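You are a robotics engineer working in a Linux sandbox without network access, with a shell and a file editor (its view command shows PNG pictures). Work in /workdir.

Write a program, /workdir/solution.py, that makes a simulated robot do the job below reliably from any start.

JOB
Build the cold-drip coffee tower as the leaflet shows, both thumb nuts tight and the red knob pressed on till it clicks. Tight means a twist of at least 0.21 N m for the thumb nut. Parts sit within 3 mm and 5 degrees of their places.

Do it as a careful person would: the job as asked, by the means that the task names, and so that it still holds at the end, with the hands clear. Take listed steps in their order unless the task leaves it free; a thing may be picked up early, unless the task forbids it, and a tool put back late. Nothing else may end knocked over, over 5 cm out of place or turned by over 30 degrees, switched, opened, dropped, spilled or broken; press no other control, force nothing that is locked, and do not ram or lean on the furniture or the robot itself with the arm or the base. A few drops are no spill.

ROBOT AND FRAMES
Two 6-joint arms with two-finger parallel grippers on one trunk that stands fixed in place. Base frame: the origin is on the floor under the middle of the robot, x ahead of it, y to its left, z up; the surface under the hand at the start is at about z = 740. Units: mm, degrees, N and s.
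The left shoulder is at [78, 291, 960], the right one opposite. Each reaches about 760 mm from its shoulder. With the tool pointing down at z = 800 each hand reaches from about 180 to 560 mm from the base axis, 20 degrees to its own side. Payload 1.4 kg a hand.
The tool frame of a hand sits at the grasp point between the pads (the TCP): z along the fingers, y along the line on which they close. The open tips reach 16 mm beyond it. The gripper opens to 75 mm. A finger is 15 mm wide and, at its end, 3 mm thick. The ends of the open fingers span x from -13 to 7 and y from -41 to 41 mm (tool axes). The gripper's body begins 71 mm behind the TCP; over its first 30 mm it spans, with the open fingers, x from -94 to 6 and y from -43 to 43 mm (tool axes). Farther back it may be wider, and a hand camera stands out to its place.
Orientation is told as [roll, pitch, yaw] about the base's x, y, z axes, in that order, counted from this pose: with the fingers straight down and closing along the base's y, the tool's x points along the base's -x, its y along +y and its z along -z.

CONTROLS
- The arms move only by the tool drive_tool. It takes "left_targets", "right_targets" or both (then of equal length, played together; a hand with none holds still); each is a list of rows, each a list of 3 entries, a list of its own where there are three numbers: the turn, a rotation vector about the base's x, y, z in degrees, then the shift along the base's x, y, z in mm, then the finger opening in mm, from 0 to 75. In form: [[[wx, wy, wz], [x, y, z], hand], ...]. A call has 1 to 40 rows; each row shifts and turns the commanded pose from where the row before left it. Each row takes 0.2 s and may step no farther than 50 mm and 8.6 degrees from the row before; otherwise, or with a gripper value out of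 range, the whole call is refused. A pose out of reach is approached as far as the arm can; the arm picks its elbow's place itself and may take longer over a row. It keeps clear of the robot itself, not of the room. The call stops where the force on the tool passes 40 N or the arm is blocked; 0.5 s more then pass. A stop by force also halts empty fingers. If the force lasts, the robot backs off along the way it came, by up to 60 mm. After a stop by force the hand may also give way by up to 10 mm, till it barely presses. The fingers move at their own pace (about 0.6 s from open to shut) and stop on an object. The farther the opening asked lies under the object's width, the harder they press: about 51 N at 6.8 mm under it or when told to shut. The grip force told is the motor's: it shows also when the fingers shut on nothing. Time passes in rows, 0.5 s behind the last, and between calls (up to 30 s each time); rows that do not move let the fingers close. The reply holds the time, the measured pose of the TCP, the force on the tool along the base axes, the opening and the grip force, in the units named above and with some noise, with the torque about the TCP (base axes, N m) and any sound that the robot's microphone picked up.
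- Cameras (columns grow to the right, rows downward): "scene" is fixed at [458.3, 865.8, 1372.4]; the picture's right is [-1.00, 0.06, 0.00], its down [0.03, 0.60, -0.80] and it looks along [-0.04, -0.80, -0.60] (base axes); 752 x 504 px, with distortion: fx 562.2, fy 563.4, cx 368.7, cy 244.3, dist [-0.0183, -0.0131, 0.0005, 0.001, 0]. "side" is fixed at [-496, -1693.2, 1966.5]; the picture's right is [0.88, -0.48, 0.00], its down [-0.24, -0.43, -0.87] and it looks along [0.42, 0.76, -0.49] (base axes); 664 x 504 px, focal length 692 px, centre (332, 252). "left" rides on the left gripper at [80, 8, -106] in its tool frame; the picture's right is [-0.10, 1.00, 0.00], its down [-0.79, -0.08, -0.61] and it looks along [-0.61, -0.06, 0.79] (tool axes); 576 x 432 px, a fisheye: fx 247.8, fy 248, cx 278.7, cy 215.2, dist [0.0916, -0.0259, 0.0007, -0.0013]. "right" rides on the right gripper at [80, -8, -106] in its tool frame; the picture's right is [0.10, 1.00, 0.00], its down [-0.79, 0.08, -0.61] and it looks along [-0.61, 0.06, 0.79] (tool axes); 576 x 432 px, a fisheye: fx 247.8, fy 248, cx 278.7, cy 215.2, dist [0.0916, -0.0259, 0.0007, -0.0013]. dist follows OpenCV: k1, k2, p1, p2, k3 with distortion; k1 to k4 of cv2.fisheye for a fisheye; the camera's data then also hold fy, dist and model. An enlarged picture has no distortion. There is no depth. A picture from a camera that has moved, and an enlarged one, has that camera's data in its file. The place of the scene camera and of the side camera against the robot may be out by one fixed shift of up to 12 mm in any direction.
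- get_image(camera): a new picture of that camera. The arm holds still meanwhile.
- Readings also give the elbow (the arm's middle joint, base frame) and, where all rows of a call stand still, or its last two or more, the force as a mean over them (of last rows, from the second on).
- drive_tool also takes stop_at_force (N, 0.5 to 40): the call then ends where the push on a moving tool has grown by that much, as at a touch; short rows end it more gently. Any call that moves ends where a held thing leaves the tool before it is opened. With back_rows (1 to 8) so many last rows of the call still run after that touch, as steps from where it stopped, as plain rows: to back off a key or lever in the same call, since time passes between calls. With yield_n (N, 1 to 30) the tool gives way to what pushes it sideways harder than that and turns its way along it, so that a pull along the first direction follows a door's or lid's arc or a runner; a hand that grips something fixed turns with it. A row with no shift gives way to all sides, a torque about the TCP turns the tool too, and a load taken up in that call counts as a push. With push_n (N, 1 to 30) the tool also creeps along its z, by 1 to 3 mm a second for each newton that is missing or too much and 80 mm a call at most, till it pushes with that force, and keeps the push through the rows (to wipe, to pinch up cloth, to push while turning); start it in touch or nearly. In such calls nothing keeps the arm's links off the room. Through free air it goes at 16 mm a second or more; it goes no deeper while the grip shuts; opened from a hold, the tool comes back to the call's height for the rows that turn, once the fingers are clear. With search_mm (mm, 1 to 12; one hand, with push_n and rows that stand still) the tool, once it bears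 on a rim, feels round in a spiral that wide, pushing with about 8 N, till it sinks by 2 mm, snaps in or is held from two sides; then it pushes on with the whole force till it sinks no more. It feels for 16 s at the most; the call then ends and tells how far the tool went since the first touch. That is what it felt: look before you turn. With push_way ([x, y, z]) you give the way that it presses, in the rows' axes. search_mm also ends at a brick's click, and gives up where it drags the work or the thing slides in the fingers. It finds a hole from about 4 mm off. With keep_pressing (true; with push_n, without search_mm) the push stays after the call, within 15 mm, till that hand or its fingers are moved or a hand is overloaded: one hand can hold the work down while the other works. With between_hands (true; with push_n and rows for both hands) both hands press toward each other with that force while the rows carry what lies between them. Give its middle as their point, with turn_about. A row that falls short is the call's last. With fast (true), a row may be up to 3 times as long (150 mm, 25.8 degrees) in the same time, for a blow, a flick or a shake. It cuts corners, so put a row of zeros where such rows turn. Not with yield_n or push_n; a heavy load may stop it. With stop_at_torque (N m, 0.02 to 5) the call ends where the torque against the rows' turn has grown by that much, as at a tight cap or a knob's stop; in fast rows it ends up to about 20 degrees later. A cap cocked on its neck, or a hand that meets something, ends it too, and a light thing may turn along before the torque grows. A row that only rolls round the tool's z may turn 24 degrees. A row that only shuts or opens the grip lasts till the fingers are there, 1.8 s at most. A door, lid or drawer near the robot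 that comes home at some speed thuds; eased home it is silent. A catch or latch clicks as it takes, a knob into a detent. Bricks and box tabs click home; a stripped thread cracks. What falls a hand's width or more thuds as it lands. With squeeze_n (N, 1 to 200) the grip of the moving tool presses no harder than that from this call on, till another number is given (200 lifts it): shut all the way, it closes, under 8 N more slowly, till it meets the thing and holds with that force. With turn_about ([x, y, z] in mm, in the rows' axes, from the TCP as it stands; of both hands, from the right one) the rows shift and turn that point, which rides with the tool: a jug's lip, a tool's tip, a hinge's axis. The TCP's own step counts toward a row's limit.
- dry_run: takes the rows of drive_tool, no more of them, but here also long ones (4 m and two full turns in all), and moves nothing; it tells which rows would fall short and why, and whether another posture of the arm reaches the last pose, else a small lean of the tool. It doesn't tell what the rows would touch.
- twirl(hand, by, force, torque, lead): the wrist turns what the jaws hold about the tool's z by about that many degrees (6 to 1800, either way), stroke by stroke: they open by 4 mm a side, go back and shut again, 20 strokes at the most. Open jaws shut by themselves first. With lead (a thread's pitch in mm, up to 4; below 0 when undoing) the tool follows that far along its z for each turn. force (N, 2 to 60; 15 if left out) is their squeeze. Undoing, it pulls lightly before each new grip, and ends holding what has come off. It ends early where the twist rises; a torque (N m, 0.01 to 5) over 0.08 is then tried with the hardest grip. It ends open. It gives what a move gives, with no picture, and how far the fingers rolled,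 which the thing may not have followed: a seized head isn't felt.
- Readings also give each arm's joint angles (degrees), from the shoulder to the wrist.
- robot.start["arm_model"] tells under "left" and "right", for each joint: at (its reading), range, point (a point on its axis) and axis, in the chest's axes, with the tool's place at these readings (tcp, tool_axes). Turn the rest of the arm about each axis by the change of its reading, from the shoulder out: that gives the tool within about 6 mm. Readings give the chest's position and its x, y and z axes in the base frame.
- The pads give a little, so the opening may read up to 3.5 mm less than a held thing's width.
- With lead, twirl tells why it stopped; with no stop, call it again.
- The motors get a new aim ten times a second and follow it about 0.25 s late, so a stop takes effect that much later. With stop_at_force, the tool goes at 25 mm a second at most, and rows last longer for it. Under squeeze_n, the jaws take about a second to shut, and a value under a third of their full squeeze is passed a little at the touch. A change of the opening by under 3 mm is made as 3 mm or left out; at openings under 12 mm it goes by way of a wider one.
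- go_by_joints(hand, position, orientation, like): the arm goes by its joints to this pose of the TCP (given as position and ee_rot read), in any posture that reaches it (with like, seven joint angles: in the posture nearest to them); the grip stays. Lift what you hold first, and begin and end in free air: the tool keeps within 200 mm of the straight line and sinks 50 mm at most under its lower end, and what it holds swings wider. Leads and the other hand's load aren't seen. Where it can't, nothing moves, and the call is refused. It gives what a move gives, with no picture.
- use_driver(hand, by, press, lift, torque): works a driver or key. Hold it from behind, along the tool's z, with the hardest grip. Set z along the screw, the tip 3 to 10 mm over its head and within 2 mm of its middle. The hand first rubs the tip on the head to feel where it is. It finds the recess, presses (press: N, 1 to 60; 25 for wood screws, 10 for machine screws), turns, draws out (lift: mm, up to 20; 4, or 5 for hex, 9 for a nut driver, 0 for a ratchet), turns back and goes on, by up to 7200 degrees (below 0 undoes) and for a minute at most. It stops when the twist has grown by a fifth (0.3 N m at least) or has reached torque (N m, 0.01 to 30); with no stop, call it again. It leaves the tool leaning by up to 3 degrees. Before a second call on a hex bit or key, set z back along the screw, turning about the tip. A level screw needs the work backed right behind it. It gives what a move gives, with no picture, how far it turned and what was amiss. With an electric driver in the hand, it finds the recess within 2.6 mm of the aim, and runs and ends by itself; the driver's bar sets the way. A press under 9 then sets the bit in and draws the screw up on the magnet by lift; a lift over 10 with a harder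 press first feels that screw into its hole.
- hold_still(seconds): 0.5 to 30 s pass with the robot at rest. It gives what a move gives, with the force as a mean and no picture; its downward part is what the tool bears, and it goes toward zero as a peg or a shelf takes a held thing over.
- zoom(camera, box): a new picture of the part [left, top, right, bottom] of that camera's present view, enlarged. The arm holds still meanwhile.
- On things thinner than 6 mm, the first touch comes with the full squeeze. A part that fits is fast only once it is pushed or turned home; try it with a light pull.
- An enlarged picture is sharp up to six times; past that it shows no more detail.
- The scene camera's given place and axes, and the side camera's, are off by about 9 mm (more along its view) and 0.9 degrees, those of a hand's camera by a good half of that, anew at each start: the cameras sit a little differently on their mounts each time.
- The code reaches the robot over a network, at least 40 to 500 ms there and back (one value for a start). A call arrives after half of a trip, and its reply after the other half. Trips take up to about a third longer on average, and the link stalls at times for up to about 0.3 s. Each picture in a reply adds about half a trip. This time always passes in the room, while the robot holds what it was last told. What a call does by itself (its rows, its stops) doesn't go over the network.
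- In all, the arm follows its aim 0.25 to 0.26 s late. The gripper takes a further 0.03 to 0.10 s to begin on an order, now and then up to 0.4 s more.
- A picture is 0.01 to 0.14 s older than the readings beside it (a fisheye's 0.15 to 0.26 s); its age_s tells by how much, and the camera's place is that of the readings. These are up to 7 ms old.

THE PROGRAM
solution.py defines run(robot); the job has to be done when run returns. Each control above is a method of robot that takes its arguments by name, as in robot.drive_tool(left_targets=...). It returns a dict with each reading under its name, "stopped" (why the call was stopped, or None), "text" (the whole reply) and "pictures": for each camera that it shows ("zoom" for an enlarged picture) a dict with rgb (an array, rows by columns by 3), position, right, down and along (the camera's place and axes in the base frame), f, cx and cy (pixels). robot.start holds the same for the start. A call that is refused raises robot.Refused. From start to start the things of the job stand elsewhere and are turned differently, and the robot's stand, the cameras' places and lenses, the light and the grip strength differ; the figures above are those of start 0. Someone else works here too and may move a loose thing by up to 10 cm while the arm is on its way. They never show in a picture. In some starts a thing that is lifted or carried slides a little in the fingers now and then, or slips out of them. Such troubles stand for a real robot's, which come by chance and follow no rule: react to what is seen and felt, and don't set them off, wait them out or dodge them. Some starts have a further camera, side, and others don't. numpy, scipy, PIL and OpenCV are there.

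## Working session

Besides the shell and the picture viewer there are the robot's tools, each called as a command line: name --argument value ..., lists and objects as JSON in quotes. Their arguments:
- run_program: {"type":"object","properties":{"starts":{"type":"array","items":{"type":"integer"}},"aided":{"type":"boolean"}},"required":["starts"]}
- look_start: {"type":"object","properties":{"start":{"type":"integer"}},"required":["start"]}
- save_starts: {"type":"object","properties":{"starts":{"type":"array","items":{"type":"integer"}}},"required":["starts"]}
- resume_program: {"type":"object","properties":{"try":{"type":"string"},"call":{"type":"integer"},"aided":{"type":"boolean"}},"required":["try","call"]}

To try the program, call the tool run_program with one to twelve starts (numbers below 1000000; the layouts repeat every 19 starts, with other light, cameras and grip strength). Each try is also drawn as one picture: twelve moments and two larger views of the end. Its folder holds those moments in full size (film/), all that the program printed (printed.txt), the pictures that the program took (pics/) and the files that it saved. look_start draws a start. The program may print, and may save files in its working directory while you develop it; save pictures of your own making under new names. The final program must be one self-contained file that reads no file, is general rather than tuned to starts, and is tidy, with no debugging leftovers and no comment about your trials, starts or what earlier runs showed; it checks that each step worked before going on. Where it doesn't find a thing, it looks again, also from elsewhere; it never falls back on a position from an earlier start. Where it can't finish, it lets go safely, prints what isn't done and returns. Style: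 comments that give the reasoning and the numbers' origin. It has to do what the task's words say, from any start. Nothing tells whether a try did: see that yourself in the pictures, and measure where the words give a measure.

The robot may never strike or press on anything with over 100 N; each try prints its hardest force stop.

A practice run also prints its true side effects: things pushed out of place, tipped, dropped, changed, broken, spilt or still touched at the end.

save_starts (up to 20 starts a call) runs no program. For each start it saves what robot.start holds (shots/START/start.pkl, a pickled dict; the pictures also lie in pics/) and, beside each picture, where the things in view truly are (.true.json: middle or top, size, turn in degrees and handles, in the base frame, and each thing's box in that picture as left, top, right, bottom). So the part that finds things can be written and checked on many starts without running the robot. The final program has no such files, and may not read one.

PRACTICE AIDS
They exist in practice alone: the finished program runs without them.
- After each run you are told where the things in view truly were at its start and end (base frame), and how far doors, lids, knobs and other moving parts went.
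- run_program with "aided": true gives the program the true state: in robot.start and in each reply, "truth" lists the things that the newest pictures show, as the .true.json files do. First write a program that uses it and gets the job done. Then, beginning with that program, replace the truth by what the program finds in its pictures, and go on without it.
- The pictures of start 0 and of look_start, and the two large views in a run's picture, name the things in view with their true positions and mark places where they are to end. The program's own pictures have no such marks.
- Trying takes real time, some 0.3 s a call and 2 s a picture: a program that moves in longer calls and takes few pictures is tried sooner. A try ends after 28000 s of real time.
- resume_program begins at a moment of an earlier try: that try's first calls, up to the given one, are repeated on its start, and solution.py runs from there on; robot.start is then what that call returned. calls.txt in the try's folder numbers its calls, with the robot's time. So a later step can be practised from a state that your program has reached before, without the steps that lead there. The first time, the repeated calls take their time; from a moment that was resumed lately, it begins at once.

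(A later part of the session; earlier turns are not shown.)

```bash
cd /workdir; grep -E "DONE|found" runs/056_start112/log.txt | sed -e 's/.*\] \(DONE\|found\)/\1/' | cut -c1-200; grep -vE "examine|tip|   w " runs/056_start112/log.txt | tail -32 | cut -c1-220; echo; grep -vE "examine|tip|   w " runs/056_start115/log.txt | tail -42 | cut -c1-200
```

```text
found valve [ 422.1  -199.64  760.97] 92 truth [([421.0, -199.0, 762.0], -40.0, 90)] base [([437.0, -130.0, 852.0], -90.0, 0)]
DONE valve [412.06 187.71 864.64] ['left'] truth [([414.0, 187.0, 860.0], 12.0, 57)] base [([588.0, -117.0, 852.0], -65.0, 0)]
found valve [413.54  40.94 758.81] 88 truth [([412.0, 37.0, 756.0], -74.0, 90)] base [([588.0, -117.0, 852.0], -65.0, 0)]
DONE valve [496.43  55.74 788.5 ] [] truth [([506.0, 54.0, 789.0], 31.0, 0)] base [([588.0, -117.0, 852.0], -65.0, 0)]
found valve [412.51 207.95 746.62] 89 truth [([413.0, 203.0, 744.0], 109.0, 90)] base [([588.0, -117.0, 852.0], -65.0, 0)]
DONE valve [541.59 -23.04 868.51] ['right'] truth [([541.0, -28.0, 869.0], 10.0, 33)] base [([588.0, -116.0, 852.0], -65.0, 0)]
[148 t297 r512] option 0 0 left 32 19.79149621301434 7.9 8.0
[148 t297 r513] option 0 0 left 42 19.79149621301434 7.4 8.0
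[148 t297 r514] option 0 0 right 42 19.79149621301434 7.0 8.0
[148 t297 r514] option 0 0.25 left 42 19.79149621301434 6.7 2.9
[148 t297 r515] option 0 -0.25 left 5 19.79149621301434 7.6 8.0
[148 t297 r515] option 0 -0.25 left -10 19.79149621301434 7.4 8.0
[148 t297 r516] option 0 -0.25 left 20 19.79149621301434 7.1 8.0
[148 t297 r517] option 0 -0.25 left 32 19.79149621301434 6.5 8.0
[148 t297 r517] option 0 -0.25 right 48 19.79149621301434 6.4 8.0
[148 t297 r518] option 0 -0.25 right 42 19.79149621301434 6.4 8.0
[148 t297 r518] option 0 -0.25 left 42 19.79149621301434 6.0 8.0
[148 t297 r519] option 0 -0.25 left 48 19.79149621301434 5.6 8.0
[151 t313 r536]   v 61 L valve ok q0.72 s1.4 n174 d[ 0.5 -0.5 -2.6] [1.8 0.4 0.1]
[151 t313 r536]   v 61 L valve ok q0.72 s0.6 n174 d[ 0.5 -0.5 -3.2] [ 1.8  0.  -0. ]
[151 t313 r536]   v 61 L valve ok q0.75 s0.8 n174 d[1.3 0.1 1.1] [ 0.1 -0.1  0. ]
[153 t316 r539]   v 62 L valve ok q0.91 s1.8 n189 d[-0.8 -0.7 -1.5] [-0.8 -0.  -0.1]
[154 t318 r541] take miss [ 0.69  0.82 -7.99]
[155 t319 r542] take miss [ 0.13 -0.4   0.32]
[156 t321 r544] felt [-0.88  0.34 -4.7 ] [-0.97  1.31 14.01]
[157 t323 r547] closed 6.6 [-1.03 -0.47 -4.66  1.54 -1.58 -0.63]
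[159 t325 r551]   v 63 L valve ok q0.89 s0.8 n86 d[-2.6  0.2  0.2] [ 0.1  2.8 -0. ]
[161 t333 r565]   v 64 L valve ok q0.90 s0.7 n89 d[-0.2  0.1  0.1] [ 0.  -0.1  0. ]
[165 t342 r576]   v 65 R valve ok q0.85 s1.4 n120 d[ 4.6  0.2 -4.4] [ 0.2 -1.7  0.1]
[168 t349 r584]   v 66 R valve ok q0.85 s1.8 n125 d[1.5 0.3 2. ] [ 0.   0.7 -0.1]
[171 t353 r590] take miss [ 0.73  8.21 -0.85]
[172 t354 r592] take miss [-1.66  3.48 -3.71]
[173 t356 r594] take miss [-3.04 -0.73 -1.58]
[175 t359 r598] closed 6.9 [-2.45 -1.31 -1.68  0.66 -0.32 -0.08]
[178 t364 r606]   v 67 R valve ok q0.86 s1.0 n134 d[-2.3  1.3  1.6] [ 0.9  0.9 -0. ]
[178 t364 r606] DONE valve [541.59 -23.04 868.51] ['right'] truth [([541.0, -28.0, 869.0], 10.0, 33)] base [([588.0, -116.0, 852.0], -65.0, 0)]
[178 t364 r606] STALE [('base', 148), ('cup', 216), ('mesh', 38)] [('filter cup', 90), ('valve rod', 33)]
[178 t364 r606] USAGE cpu 74 MB 331

[88 t154 r279] found valve [433.85 140.42 746.02] 90 truth [([441.0, 151.0, 744.0], 9.0, 90)] base [([388.0, -67.0, 852.0], 94.0, 0)]
[88 t154 r280] option 0 0.25 left 5 -80.57357400352737 2.7 2.5
[88 t154 r280] option 0 0.25 left 20 -80.57357400352737 2.4 2.9
[88 t154 r280] option 0 0.25 left -10 -80.57357400352737 1.8 3.6
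[88 t154 r280] option 0 0.25 right 42 99.42642599647263 1.3 2.8
[91 t162 r290]   v 46 L valve ok q0.62 s2.9 n183 d[3.8 2.  6. ] [ 0.8 -0.2 -5.5]
[91 t162 r290]   v 46 L valve ok q0.41 s1.7 n183 d[1.8 0.3 6.2] [-0.1 -0.  -5.2]
[91 t162 r290]   v 46 L valve ok q0.71 s1.7 n181 d[ 2.   0.6 -0.2] [ 0.1  0.  -5.1]
[95 t167 r295]   v 47 L valve ok q0.86 s1.6 n196 d[ 2.4 -0.1 -0.1] [-0.   0.1  2. ]
[98 t171 r299] take miss [-2.04  1.51 -8.06]
[99 t172 r301] take miss [-2.27  0.93 -6.12]
[100 t174 r303] take miss [-2.08  0.97 -4.85]
[102 t177 r306] felt [-1.49  1.53 -1.83] [-1.68 -8.76 33.99]
[103 t179 r309] closed 6.7 [-1.27  1.47 -2.03 -1.18 -3.59 -1.34]
[105 t181 r313]   v 48 L valve ok q0.74 s2.8 n44 d[-4.4 -0.2  3.8] [0.5 6.7 0. ]
[105 t181 r313]   v 48 L valve ok q0.49 s2.7 n44 d[3.2 0.  0.8] [0.1 8.7 0. ]
[105 t181 r313]   v 48 L valve ok q0.74 s4.7 n52 d[27.3  0.2  1.6] [-0.8 -1.4 -0.1]
[105 t181 r313]   v 48 L valve ok q0.61 s3.4 n44 d[ -6.6  -0.  -39.4] [-0.2  4.9 -0. ]
[107 t189 r329]   v 49 L valve BAD q0.05 s0.1 n45 d[-0.4 -0.  -0.2] [0.  0.1 0. ]
[107 t189 r330]   v 49 L valve ok q0.35 s3.7 n45 d[14.7  0.1 -0.6] [-0.   5.5 -0.3]
[107 t189 r330]   v 49 L valve ok q0.52 s4.4 n96 d[47.1  0.2  7.6] [ -0.  -25.5   0.2]
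[107 t189 r330]   v 49 L valve ok q0.39 s4.1 n45 d[-18.1  -1.1 -43.8] [-0.4 32.1 -0.5]
[107 t189 r330]   v 49 L valve ok q0.68 s2.2 n34 d[28.9 -0.1 -1.8] [ 0.  -9.4 -0. ]
[109 t196 r344] SHORT t of reach, approached as far as the arm can: row 25 (row 25: joint 4 at its end (1 is at the shoulder); short by 31.0 mm and 2.0 degrees)
right joints allow a turn about the tool's z of: [0.0, -180.0]
chest position: [0.0, -0.1, 959.8]
chest axes: [[1.0, 0.0, 0.0], [0.0, 1.0, 0.0], [0.0, 0.0, 1.0]]
[111 t198 r347]   v 50 R valve ok q0.37 s4.7 n84 d[  2.   12.9 -37.8] [  0.9 -10.2   2.1]
[111 t198 r347]   v 50 R valve BAD q0.18 s2.9 n84 d[  1.6  10.2 -38.1] [-1.1 -5.9  2.1]
[113 t200 r352] TROUBLE valve the valve is not where it was truth [([440.0, 120.0, 1060.0], 146.0, 76)] base [([388.0, -67.0, 852.0], 94.0, 0)]
[113 t200 r352] CP valve
[115 t208 r365]   v 51 L valve ok q0.73 s1.1 n38 d[13.6  0.2  7.1] [ 0.1 -9.8  0.1]
[115 t208 r365]   v 51 L valve ok q0.71 s0.8 n38 d[12.6  0.2  5.9] [ 0.1 -7.6  0.1]
[115 t208 r365]   v 51 L valve ok q0.75 s1.1 n43 d[14.9  0.3  8.1] [  0.1 -12.5   0.1]
[117 t212 r377]   v 52 L valve ok q0.71 s1.4 n50 d[15.6  0.2  5.9] [  0.1 -11.5   0.1]
[117 t212 r377]   v 52 L valve ok q0.79 s1.8 n50 d[22.2  0.3  7.9] [  0.2 -17.4   0.1]
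[117 t212 r377]   v 52 L valve ok q0.80 s0.8 n61 d[ 8.9  0.1 -0.5] [ 0.1 -7.4  0. ]
[121 t222 r392]   v 53 R valve ok q0.33 s3.3 n164 d[-17.3   1.8  15.3] [-0.2  2.8  0.2]
[121 t222 r392]   v 53 R valve BAD q0.29 s3.5 n164 d[-6.9  4.9 36.2] [1.1 1.8 1.7]
[123 t224 r396] TROUBLE valve the valve is not where it was truth [([517.0, 36.0, 1053.0], 96.0, 96)] base [([388.0, -67.0, 852.0], 94.0, 0)]
[123 t224 r396] TROUBLE valve GIVEN UP truth [([517.0, 36.0, 1053.0], 96.0, 96)] base [([388.0, -67.0, 852.0], 94.0, 0)]
[123 t224 r396] USAGE cpu 53 MB 334
```

View /workdir/runs/056_start112/film.png

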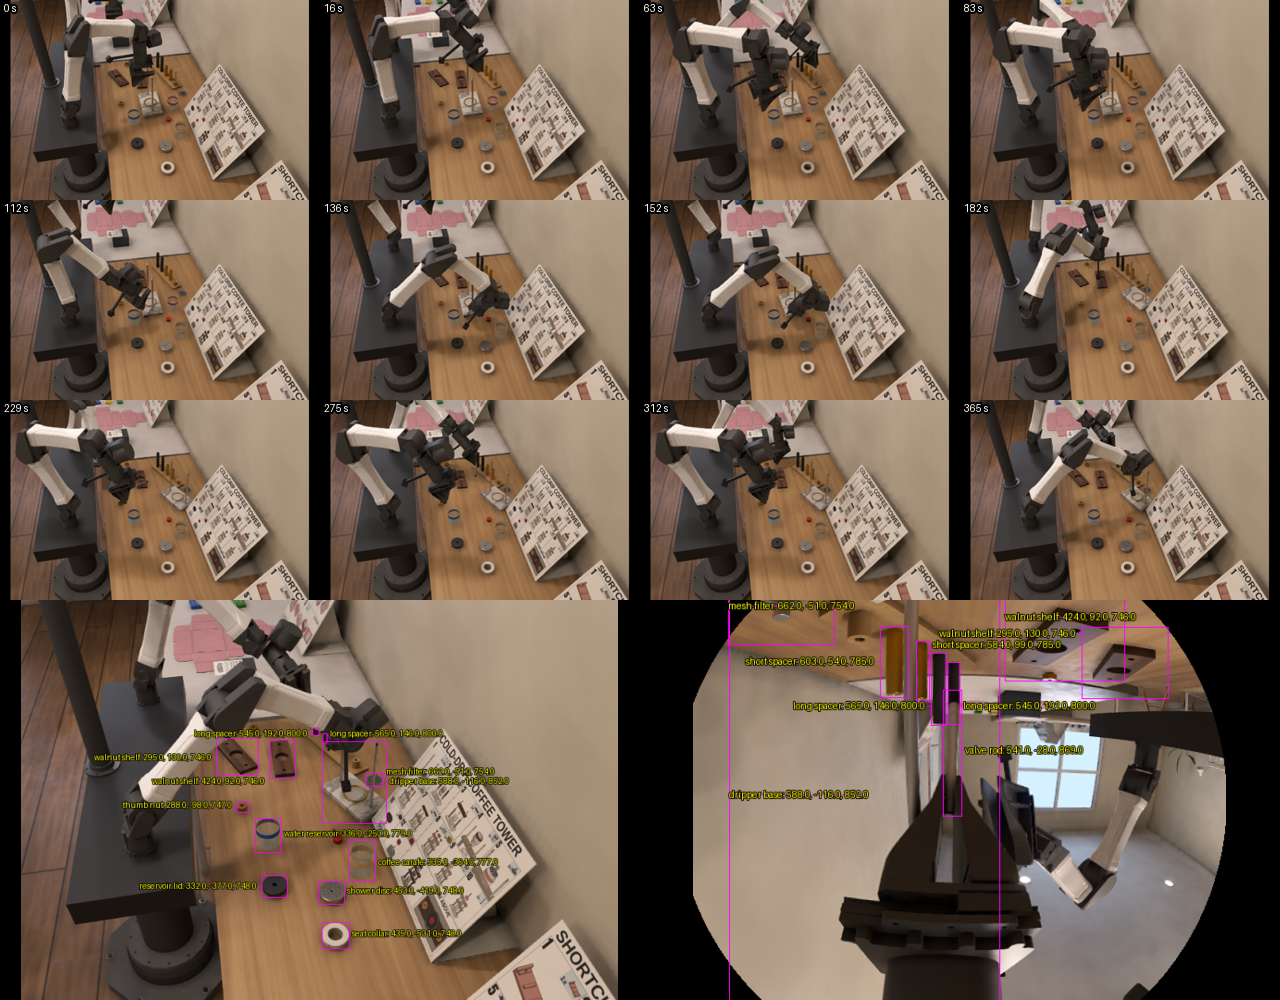

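```bash
cd /workdir; grep -vE "examine|tip" runs/056_start112/log.txt | awk -F'[][ ]' '$2>=66 && $2<=90' | cut -c1-230; sed -n 76,90p runs/056_start112/calls.txt; ls runs/056_start112/v | tr '\n' ' '; ls runs/056_start112/cp; grep -n "def lift_of" -A8 dev/src/*.py; grep -n "def stance" -A26 dev/src/70_plan.py
```

```text
[66 t126 r260]   v 40 R valve ok q0.56 s1.4 n120 d[ 0.5 -2.6 -0.3] [ 4.3  2.5 -0. ]
[66 t126 r260]   v 41 R valve ok q0.78 s2.3 n125 d[-4.   0.8  2.5] [ 0.3 -0.7  0. ]
[66 t126 r260] found valve [ 422.1  -199.64  760.97] 92 truth [([421.0, -199.0, 762.0], -40.0, 90)] base [([437.0, -130.0, 852.0], -90.0, 0)]
[66 t126 r261] option 35 -0.25 right 32 51.75245302084966 5.6 8.0
[66 t126 r262] option 35 -0.25 right 42 51.75245302084966 5.5 8.0
[66 t126 r262] option 35 -0.25 right 48 51.75245302084966 0.9 8.0
[66 t126 r263] option 35 -0.25 right 20 51.75245302084966 -0.4 8.0
[69 t137 r275]   v 42 R valve ok q0.82 s2.6 n149 d[-4.7  0.9  2.7] [ 0.1 -0.6  0.1]
[72 t141 r279]   v 43 R valve ok q0.84 s0.3 n161 d[-0.2 -0.   0.3] [ 0.1 -0.1 -0.3]
[73 t142 r281] take miss [-3.69  1.89 -5.65]
[74 t144 r282] take miss [-1.64  0.2  -2.14]
[75 t145 r284] take miss [-1.11 -0.31  0.96]
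[77 t148 r287] felt [-2.41  0.65 -9.88] [-1.31 -0.16  0.63]
[78 t150 r290] closed 7.3 [-5.31  4.08 -7.68  1.42 -1.05 -1.28]
[80 t152 r295]   v 44 R valve ok q0.67 s1.4 n64 d[ 0.6 -0.  -0.1] [ 0.4 -0.5 -0. ]
[80 t152 r295]   v 44 R valve ok q0.68 s1.3 n64 d[ 0.8  0.1 -0.1] [ 0.5 -0.7 -0. ]
[80 t152 r295]   v 44 R valve ok q0.68 s0.4 n70 d[-0.6 -0.5 -0. ] [-0.   0.1 -0. ]
[80 t152 r295]   v 44 R valve ok q0.49 s1.7 n64 d[4.3 2.9 2.3] [-11.9  16.9   0. ]
[80 t152 r295]   v 44 R valve ok q0.43 s0.6 n94 d[-2.7 -2.1  0.2] [ 0.4 -0.7 -0. ]
[81 t163 r313]    w right 6.6 48.5 [0.1 0.7 0.6]
[82 t164 r315]    w right 6.6 48.5 [ 0.62 -0.12  0.26]
[83 t164 r318]   v 45 R valve ok q0.88 s0.8 n70 d[0.2 0.1 0.3] [-1.5  2.2 -0. ]
[84 t166 r321]    w right 6.6 48.6 [0.2  0.16 0.37]
[85 t170 r326]    w right 6.6 48.2 [-0.26  0.05  0.48]
[86 t171 r328]    w right 6.6 48.3 [ 0.15 -0.25  0.07]
[87 t171 r330]   v 46 L valve ok q0.89 s1.0 n108 d[-2.5 -0.6 -3.1] [-0.   0.2  0.1]
[88 t173 r332]    w right 6.6 48.3 [-0.09 -0.51  0.13]
[89 t178 r339]    w right 6.6 47.7 [-0.3  -0.17  0.15]
[90 t178 r341]   v 47 L valve ok q0.95 s1.4 n109 d[-3.1  1.   0.9] [ 0.2 -0.2  0.3]
76 146.7 s drive_tool
77 148.5 s drive_tool
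78 150.4 s drive_tool
79 152.3 s drive_tool
80 152.5 s zoom
81 163.2 s drive_tool
82 164.3 s drive_tool
83 164.5 s zoom
84 166.1 s drive_tool
85 169.9 s drive_tool
86 171.2 s drive_tool
87 171.3 s zoom
88 172.7 s drive_tool
89 177.7 s drive_tool
90 177.8 s zoom
001.jpg 002.jpg 003.jpg 004.jpg 005.jpg 006.jpg 007.jpg 008.jpg 009.jpg 010.jpg 011.jpg 012.jpg 013.jpg 014.jpg 015.jpg 016.jpg 017.jpg 018.jpg 019.jpg 020.jpg 021.jpg 022.jpg 023.jpg 024.jpg 025.jpg 026.jpg 027.jpg 028.jpg 029.jpg 030.jpg 031.jpg 032.jpg 033.jpg 034.jpg 035.jpg 036.jpg 037.jpg 038.jpg 039.jpg 040.jpg 041.jpg 042.jpg 043.jpg 044.jpg 045.jpg 046.jpg 047.jpg 048.jpg 049.jpg 050.jpg 051.jpg 052.jpg 053.jpg 054.jpg 055.jpg 056.jpg 057.jpg 058.jpg 059.jpg 060.jpg 061.jpg 062.jpg 063.jpg 064.jpg 065.jpg 066.jpg 067.jpg 0055.pkl
0058.seek
0062.examine
0066.examine
0102.pkl
0104.seek
0108.examine
0142.pkl
0144.seek
0148.examine
dev/src/70_plan.py:125:def lift_of(body, grip):
dev/src/70_plan.py-126-    """How far over its grip the hand waits, and lifts the part: the fingertips clear its top by 25 mm."""
dev/src/70_plan.py-127-    if body.fallen():       # the fingertips go some 7 mm past its middle
dev/src/70_plan.py-128-        return (body.middle() - body.footing()[:3, 3])[2] + 32
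dev/src/70_plan.py-129-    return max(body.shape.height - grip.tip, 10) + 25
dev/src/70_plan.py-130-
dev/src/70_plan.py-131-
dev/src/70_plan.py-132-class Planner:
dev/src/70_plan.py-133-    """Rates the ways to take one part from pose to pose, with the other arm thought out of the way."""
95:def stance(room, grip, part, rise, opening, headings=None):
96-    """The best heading from which to hold a part at this pose and on its way up by rise, with its score.
97-
98-    Gaps count up to 14 mm. The lowest pose is rated 4 mm up, as the fingertips are meant to come that
99-    close to what the part stands on. The highest needs 7 mm, as the hand gets there before it has looked.
100-    Postures near a joint's limit or with a bent wrist count less.
101-    """
102-    arm, options = room.arm, []
103-    heights = np.linspace(4, rise, int(rise / 35) + 2)
104-    for heading in headings or grip.headings(part):
105-        poses = [grip.lifted(grip.tool(part, heading), height) for height in heights]
106-        angles = np.array([arm.solve(T) for T in (poses[0], poses[-1])])
107-        leeway = min(map(arm.leeway, angles))
108-        if leeway > 2:
109-            ease = -30 / leeway - np.abs(angles[:, 4]).max() / 25 - np.abs(angles[:, 5]).max() / 90
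110-            options.append((ease, heading, poses))
111-    best = (-np.inf, None)
112-    for ease, heading, poses in sorted(options, key=lambda option: -option[0]):
113-        if ease + 14 < best[0]:
114-            break
115-        gaps = []
116-        for T in poses:
117-            gaps.append(min(room.clearance(T, opening), 14))
118-            if gaps[-1] < (7 if T is poses[-1] else 0.5):
119-                break
120-        else:
121-            best = max(best, (ease + (np.mean(gaps) + min(gaps)) / 2, heading))
--
139:    def stance(self, room, grip, part, rise):
140-        key = (room.arm.side, grip, part.tobytes(), rise)
141-        if key not in self.known:
142-            opening = grip.width + 6 if rise else gaping(grip)
143-            self.known[key] = stance(room, grip, part, rise or lift_of(self.body, grip), opening)
144-        return self.known[key]
145-
146-    def best(self, start, goal, rise=None):
147-        """The best plan, or None. A rise is given for a place on the tower, and limits the grips."""
148-        plans, choice = [], GRIPS[self.body.kind] if rise else usual_grips(self.body)
149-        for room, (rank, grip) in itertools.product(self.rooms, enumerate(choice)):
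150-            taking, take = self.stance(room, grip, start, None)
151-            if take is not None:
152-                giving, give = self.stance(room, grip, goal, rise)
153-                if give is not None:
154-                    crossing = max(0, -room.arm.sign * start[1, 3], -room.arm.sign * goal[1, 3]) / 100
155-                    plans.append(Plan(taking + giving - 0.3 * rank - crossing, room.arm, grip, take, give))
156-        return max(plans, key=lambda plan: plan.score, default=None)
157-
158-
159-def second_holds(grip, in_hand, body):
160-    """How the other hand can take a part that is held so: as score, grip and its tool pose in the part's axes."""
161-    holds, own = [], hand_balls(grip.width, 6)
162-    for (rank, other), spin in itertools.product(enumerate(usual_grips(body)), range(0, 360, 15)):
163-        hold = other.tool(np.eye(4), spin)
164-        T, gaps = in_hand @ hold, [8]
165-        # The other hand comes in open, and this one leaves open, each along its own fingers.
```

```bash
cd /workdir; python3 - <<'E'
import cv2,numpy as np,glob
ims=[cv2.resize(cv2.imread(f'runs/056_start112/v/{n:03d}.jpg'),(430,430)) for n in range(40,48)]
cv2.imwrite('pics/m.png',np.vstack([np.hstack(ims[:4]),np.hstack(ims[4:])]))
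E
```

```text
(no output)
```

View /workdir/pics/m.png

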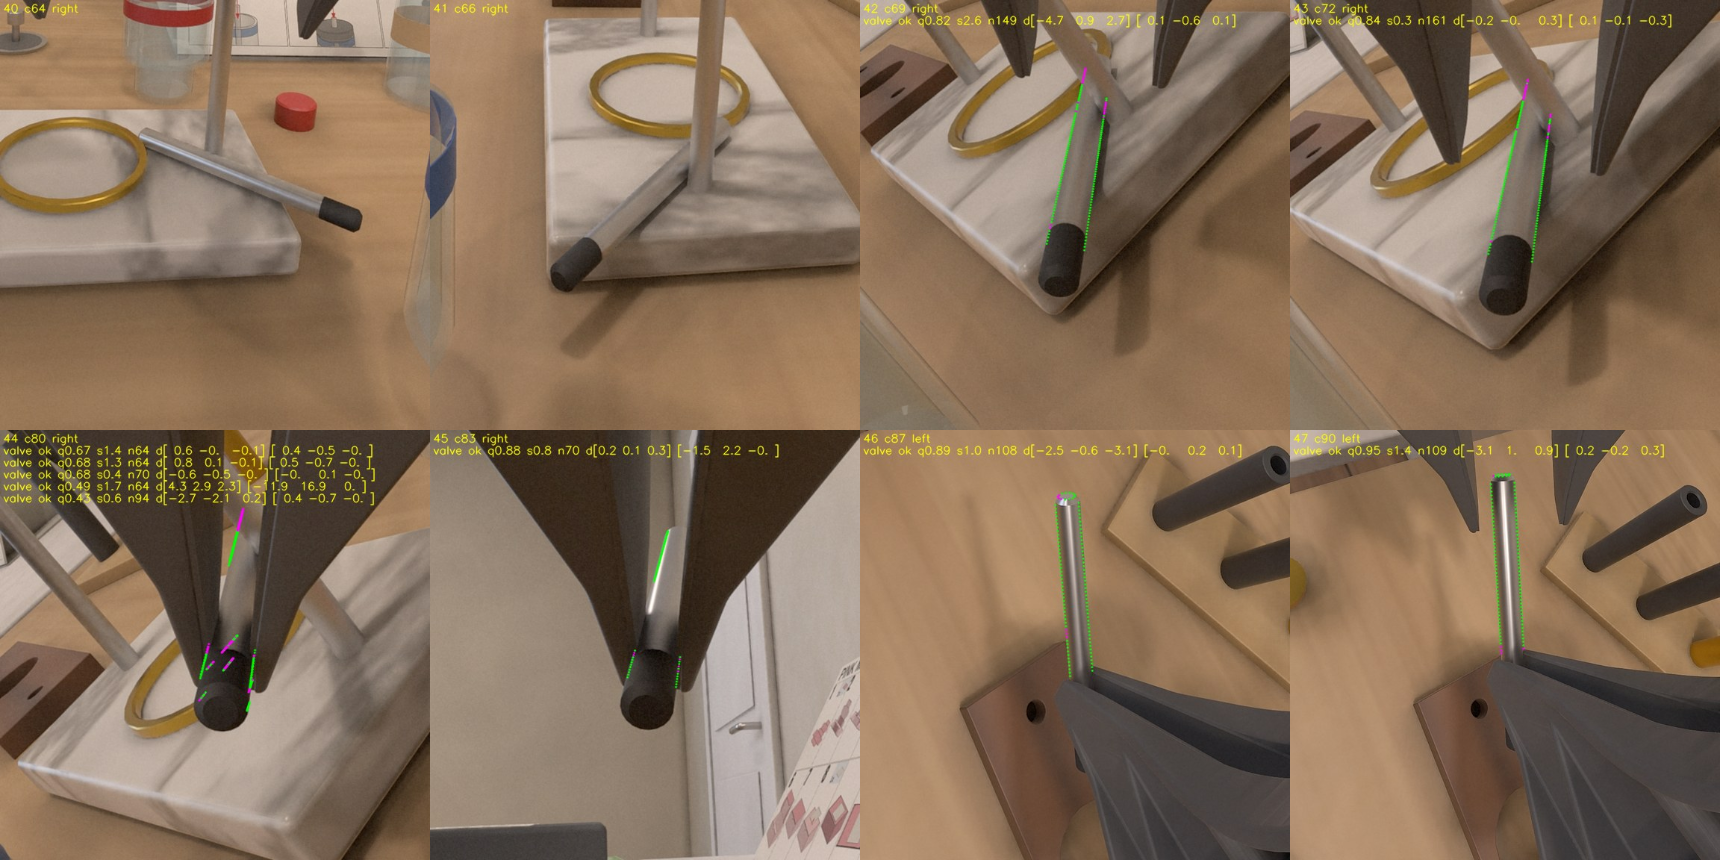

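```bash
cd /workdir; for p in "118 61" "118 65" "118 83" "112 62" "116 60" "115 67" "117 64"; do set -- $p; echo "== $p"; grep -E "^\[$2 " runs/056_start$1/log.txt | cut -d']' -f2- | cut -c1-150 | awk '/examine/{printf "\n%s",$0;next}{printf " |%s",$0}' | grep -E "tip|  v " | cut -c1-300; echo; done; python3 - <<'E'
import cv2,numpy as np,glob
ims=[cv2.resize(cv2.imread(f'runs/056_start118/v/{n:03d}.jpg'),(430,430)) for n in range(37,45)]
cv2.imwrite('pics/m.png',np.vstack([np.hstack(ims[:4]),np.hstack(ims[4:])]))
E
```

```text
== 118 61
 examine valve [385.06 302.03 743.8 ] 90 [(0.58, 65, 0.5, 0.9), (0.39, 73, 0.5, 3.8)] | tip [0.19 0.06]
 examine valve [386.55 271.18 768.78] 105 [(0.87, 91, 0.6, 1.6), (0.12, 89, 0.6, 2.7)] | tip [0.38 0.58]
 examine valve [349.05 281.18 768.78] 105 [(0.32, 147, 0.9, 1.1), (0.13, 136, 0.9, 3.6)] | tip [ 0.17 -0.28]
 examine valve [381.62 301.49 743.8 ] 90 [(0.36, 86, 0.7, 3.0), (0.92, 96, 0.7, 2.7)] | tip [0.12 0.21]
 examine valve [479.39 244.06 755.75] 90 [(0.21, 104, 0.8, 3.7), (0.83, 152, 1.0, 3.2)] | tip [0.17 0.78]
 examine valve [397.08 310.31 768.78] 105 [(0.14, 86, 0.7, 1.1), (0.81, 99, 0.7, 1.9)] | tip [-1.12 -0.04]
 examine valve [382.36 303.13 743.67] 75 [(0.32, 129, 1.0, 0.8), (0.51, 145, 1.0, 3.5)] | tip [-0.02  0.2 ]
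 examine valve [397.06 295.35 755.75] 90 [(0.3, 96, 0.8, 2.8), (0.76, 141, 1.0, 3.6)] | tip [-0.86 -0.03] | sighting valve [484.81 248.45 755.75] 90 0.43

== 118 65
 examine valve [373.88 306.17 743.8 ] 90 [(0.6, 119, 0.7, 1.2), (0.59, 94, 0.7, 2.0)] | tip [0.42 0.11]
 examine valve [484.36 253.73 755.75] 90 [(0.71, 179, 1.0, 1.1), (0.62, 150, 1.0, 3.8)] | tip [ 0.85 -0.22]
 examine valve [436.72 242.71 740.  ] 0 [(0.07, 109, 0.6, 2.6), (0.18, 92, 0.6, 3.7)] | tip [0.82 0.28]
 examine valve [481.   258.42 743.67] 75 [(0.8, 129, 0.7, 1.2), (0.25, 104, 0.7, 3.6)] | tip []
 examine valve [375.62 304.49 743.8 ] 90 [(0.31, 130, 0.8, 2.4), (0.84, 105, 0.8, 1.1)] | tip [0.11 0.35]
 examine valve [430.72 284.71 740.  ] 0 [(0.15, 128, 0.7, 3.5), (0.14, 169, 0.9, 2.7)] | tip [ 1.24 -0.24]
 examine valve [382.86 302.63 743.67] 75 [(0.64, 168, 1.0, 2.3), (0.66, 141, 1.0, 3.7)] | tip [0.11 0.23]
 examine valve [463.57 269.24 743.8 ] 90 [(0.62, 134, 0.7, 3.4), (0.68, 106, 0.7, 1.9)] | tip []
 examine valve [395.09 291.69 755.75] 90 [(0.8, 164, 1.0, 2.8), (0.79, 142, 1.0, 3.6)] | tip [-0.03 -0.65]

== 118 83

== 112 62
 examine valve [ 464.66 -135.32  761.8 ] 90 [(0.65, 110, 0.9, 2.2), (0.39, 89, 0.6, 1.1)] | tip [0.27 0.05]
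 examine valve [ 409.2  -264.38  743.8 ] 90 [(0.79, 44, 0.4, 0.8), (0.23, 64, 0.5, 3.8)] | tip [0.82]
 examine valve [ 414.97 -130.7   786.77] 105 [(0.48, 137, 1.0, 2.5), (0.27, 120, 0.8, 3.5)] | tip [0.37 0.31]
 examine valve [ 413.15 -258.97  743.29] 60 [(0.47, 148, 1.0, 1.4), (0.27, 117, 0.7, 3.0)] | tip [0.04]
 examine valve [ 411.25 -217.11  743.29] 60 [(0.73, 135, 0.8, 3.7), (0.45, 63, 0.4, 2.5)] | tip [0.05]
 examine valve [ 391.22 -226.29  743.67] 75 [(0.74, 137, 0.9, 2.3), (0.36, 75, 0.5, 1.6)] | tip [0.38]
 examine valve [ 407.6  -213.76  761.8 ] 90 [(0.67, 107, 0.9, 2.1), (0.45, 77, 0.6, 0.8)] | tip [-0.33 -0.21]

== 116 60
 examine valve [380.86 135.21 743.8 ] 90 [(0.34, 93, 0.7, 2.1), (0.7, 111, 0.7, 2.0)] | tip [ 0.05 -0.05]
 examine valve [315.66 109.54 761.8 ] 90 [(0.12, 82, 0.6, 0.7), (0.18, 138, 0.9, 1.9)] | tip [0.58 0.17]
 examine valve [342.11  88.87 758.  ] 0 [(0.85, 96, 0.6, 2.5), (0.89, 108, 0.6, 3.5)] | tip [0.37 0.05]
 examine valve [310.27  63.83 743.67] 75 [(0.46, 122, 0.9, 1.4), (0.27, 135, 0.9, 2.8)] | tip [0.06 0.16]
 examine valve [377.55  73.8  760.68] 45 [(0.66, 126, 0.7, 4.0), (0.08, 127, 0.7, 3.0)] | tip [-0.72]
 examine valve [308.77  67.26 743.8 ] 90 [(0.66, 81, 0.7, 3.3), (0.92, 79, 0.5, 0.4)] | tip [-0.05  0.13]
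 examine valve [354.11  82.87 758.  ] 0 [(0.85, 79, 0.5, 1.6), (0.93, 92, 0.5, 0.6)] | tip [-0.62 -0.06]
 examine valve [391.45  97.86 761.29] 60 [(0.15, 136, 0.9, 1.6), (0.56, 156, 0.8, 1.8)] | tip [-0.6]
 examine valve [301.53  72.8  768.78] 105 [(0.52, 121, 0.9, 2.8), (0.66, 135, 0.8, 0.7)] | tip [-0.34  0.22]
 examine valve [312.37  66.53 743.8 ] 90 [(0.57, 89, 0.7, 2.1), (0.73, 101, 0.7, 1.4)] | tip []
 examine valve [381.46 131.48 743.8 ] 90 [(0.67, 85, 0.7, 1.4), (0.87, 89, 0.6, 1.2)] | tip [-0.03  0.02]

== 115 67
 examine valve [407.14 169.93 768.78] 105 [(0.82, 133, 1.0, 1.3), (0.8, 122, 0.9, 1.8)] | tip [ 0.06 -0.08]
 examine valve [446.58  94.8  743.29] 60 [(0.82, 170, 1.0, 1.6), (0.67, 158, 1.0, 1.4)] | tip [0.58 0.68]
 examine valve [441.79  95.72 743.8 ] 90 [(0.96, 133, 1.0, 1.6), (0.44, 123, 1.0, 1.3)] | tip [0.59 0.84]
 examine valve [440.1  167.42 743.29] 60 [(0.67, 142, 1.0, 3.4), (0.63, 181, 1.0, 1.5)] | tip [ 0.01 -0.05]
 examine valve [444.51 138.43 742.69] 45 [(0.64, 170, 1.0, 3.8), (0.81, 207, 1.0, 1.2)] | tip [-0.36  0.07]
 examine valve [446.84  86.83 743.8 ] 90 [(0.75, 125, 1.0, 2.9), (0.36, 118, 1.0, 2.1)] | tip [0.62 0.6 ]
 examine valve [423.79 191.04 743.8 ] 90 [(0.98, 126, 1.0, 1.7), (0.94, 129, 1.0, 1.9)] | tip [0.13 0.31]
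 examine valve [424.26 223.21 743.8 ] 90 [(0.78, 130, 1.0, 3.3), (0.14, 128, 1.0, 2.4)] | tip [-0.37 -0.53] |   v 39 L valve ok q0.83 s1.8 n170 d[ 0.8 -0.6 -2.7] [6.3 3.  6.3] |   v 40 L valve ok q0.76 s1.4 n145 d[ 1.8  1.9 -2.3] [ 1.4  0.4 -1. ] | tip [0.67 0.67] | found valve [422.26 128.84 760.92

== 117 64
 examine valve [356.63   3.08 743.8 ] 90 [(0.89, 112, 1.0, 3.6), (0.78, 150, 1.0, 0.5)] | tip [0.66 0.61]
 examine valve [370.15 -19.72 743.8 ] 90 [(0.9, 54, 0.5, 1.0), (0.87, 69, 0.5, 0.8)] | tip [0.17 0.03]
 examine valve [369.11  70.47 740.  ] 0 [(0.08, 179, 1.0, 1.3), (0.22, 162, 0.8, 3.1)] | tip [-0.07  0.08]
 examine valve [353.02  -2.86 768.78] 105 [(0.64, 98, 0.9, 1.0), (0.67, 103, 0.8, 2.1)] | tip [ 0.17 -0.38]
 examine valve [436.24  39.46 743.67] 75 [(0.17, 120, 1.0, 2.3), (0.33, 128, 1.0, 3.3)] | tip [-0.01  0.09]
 examine valve [408.14  75.19 743.8 ] 90 [(0.82, 113, 1.0, 3.3), (0.78, 139, 1.0, 1.6)] | tip [0.05 0.07]
 examine valve [411.11  14.97 740.  ] 0 [(0.17, 78, 0.6, 2.0), (0.09, 89, 0.6, 0.9)] | tip [0.82 0.68]
 examine valve [412.61  13.47 758.  ] 0 [(0.22, 56, 0.4, 2.0), (0.06, 63, 0.4, 0.4)] | tip [-0.59 -0.24]
 examine valve [425.18  57.22 768.78] 105 [(0.21, 100, 0.9, 0.8), (0.89, 131, 0.9, 2.3)] | tip [-0.19  0.11]
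 examine valve [414.59  80.86 743.8 ] 90 [(0.84, 111, 1.0, 3.2), (0.83, 141, 1.0, 0.8)] | tip [0.01 0.04]
 examine valve [446.07  40.66 743.8 ] 90 [(0.92, 57, 0.5, 0.7), (0.97, 64, 0.5, 0.4)] | tip [-0.06 -0.11]
 examine valve [371.14  20.83 743.8 ] 90 [(0.84, 111, 1.0, 5.3), (0.79, 159, 1.0, 3.8)] |   v 38 L valve ok q0.91 s3.6 n112 d[ 3.9 -3.9  5.4] [7.3 7.6 1. ] |   v 39 L valve BAD q0.69 s5.1 n137 d[ 1.   2.3 -8.2] [-7.8 -5.5  5. ] | tip [0.83 0.23] | found valve [393.57  37.82 735.01] 98 truth [([383.0
```

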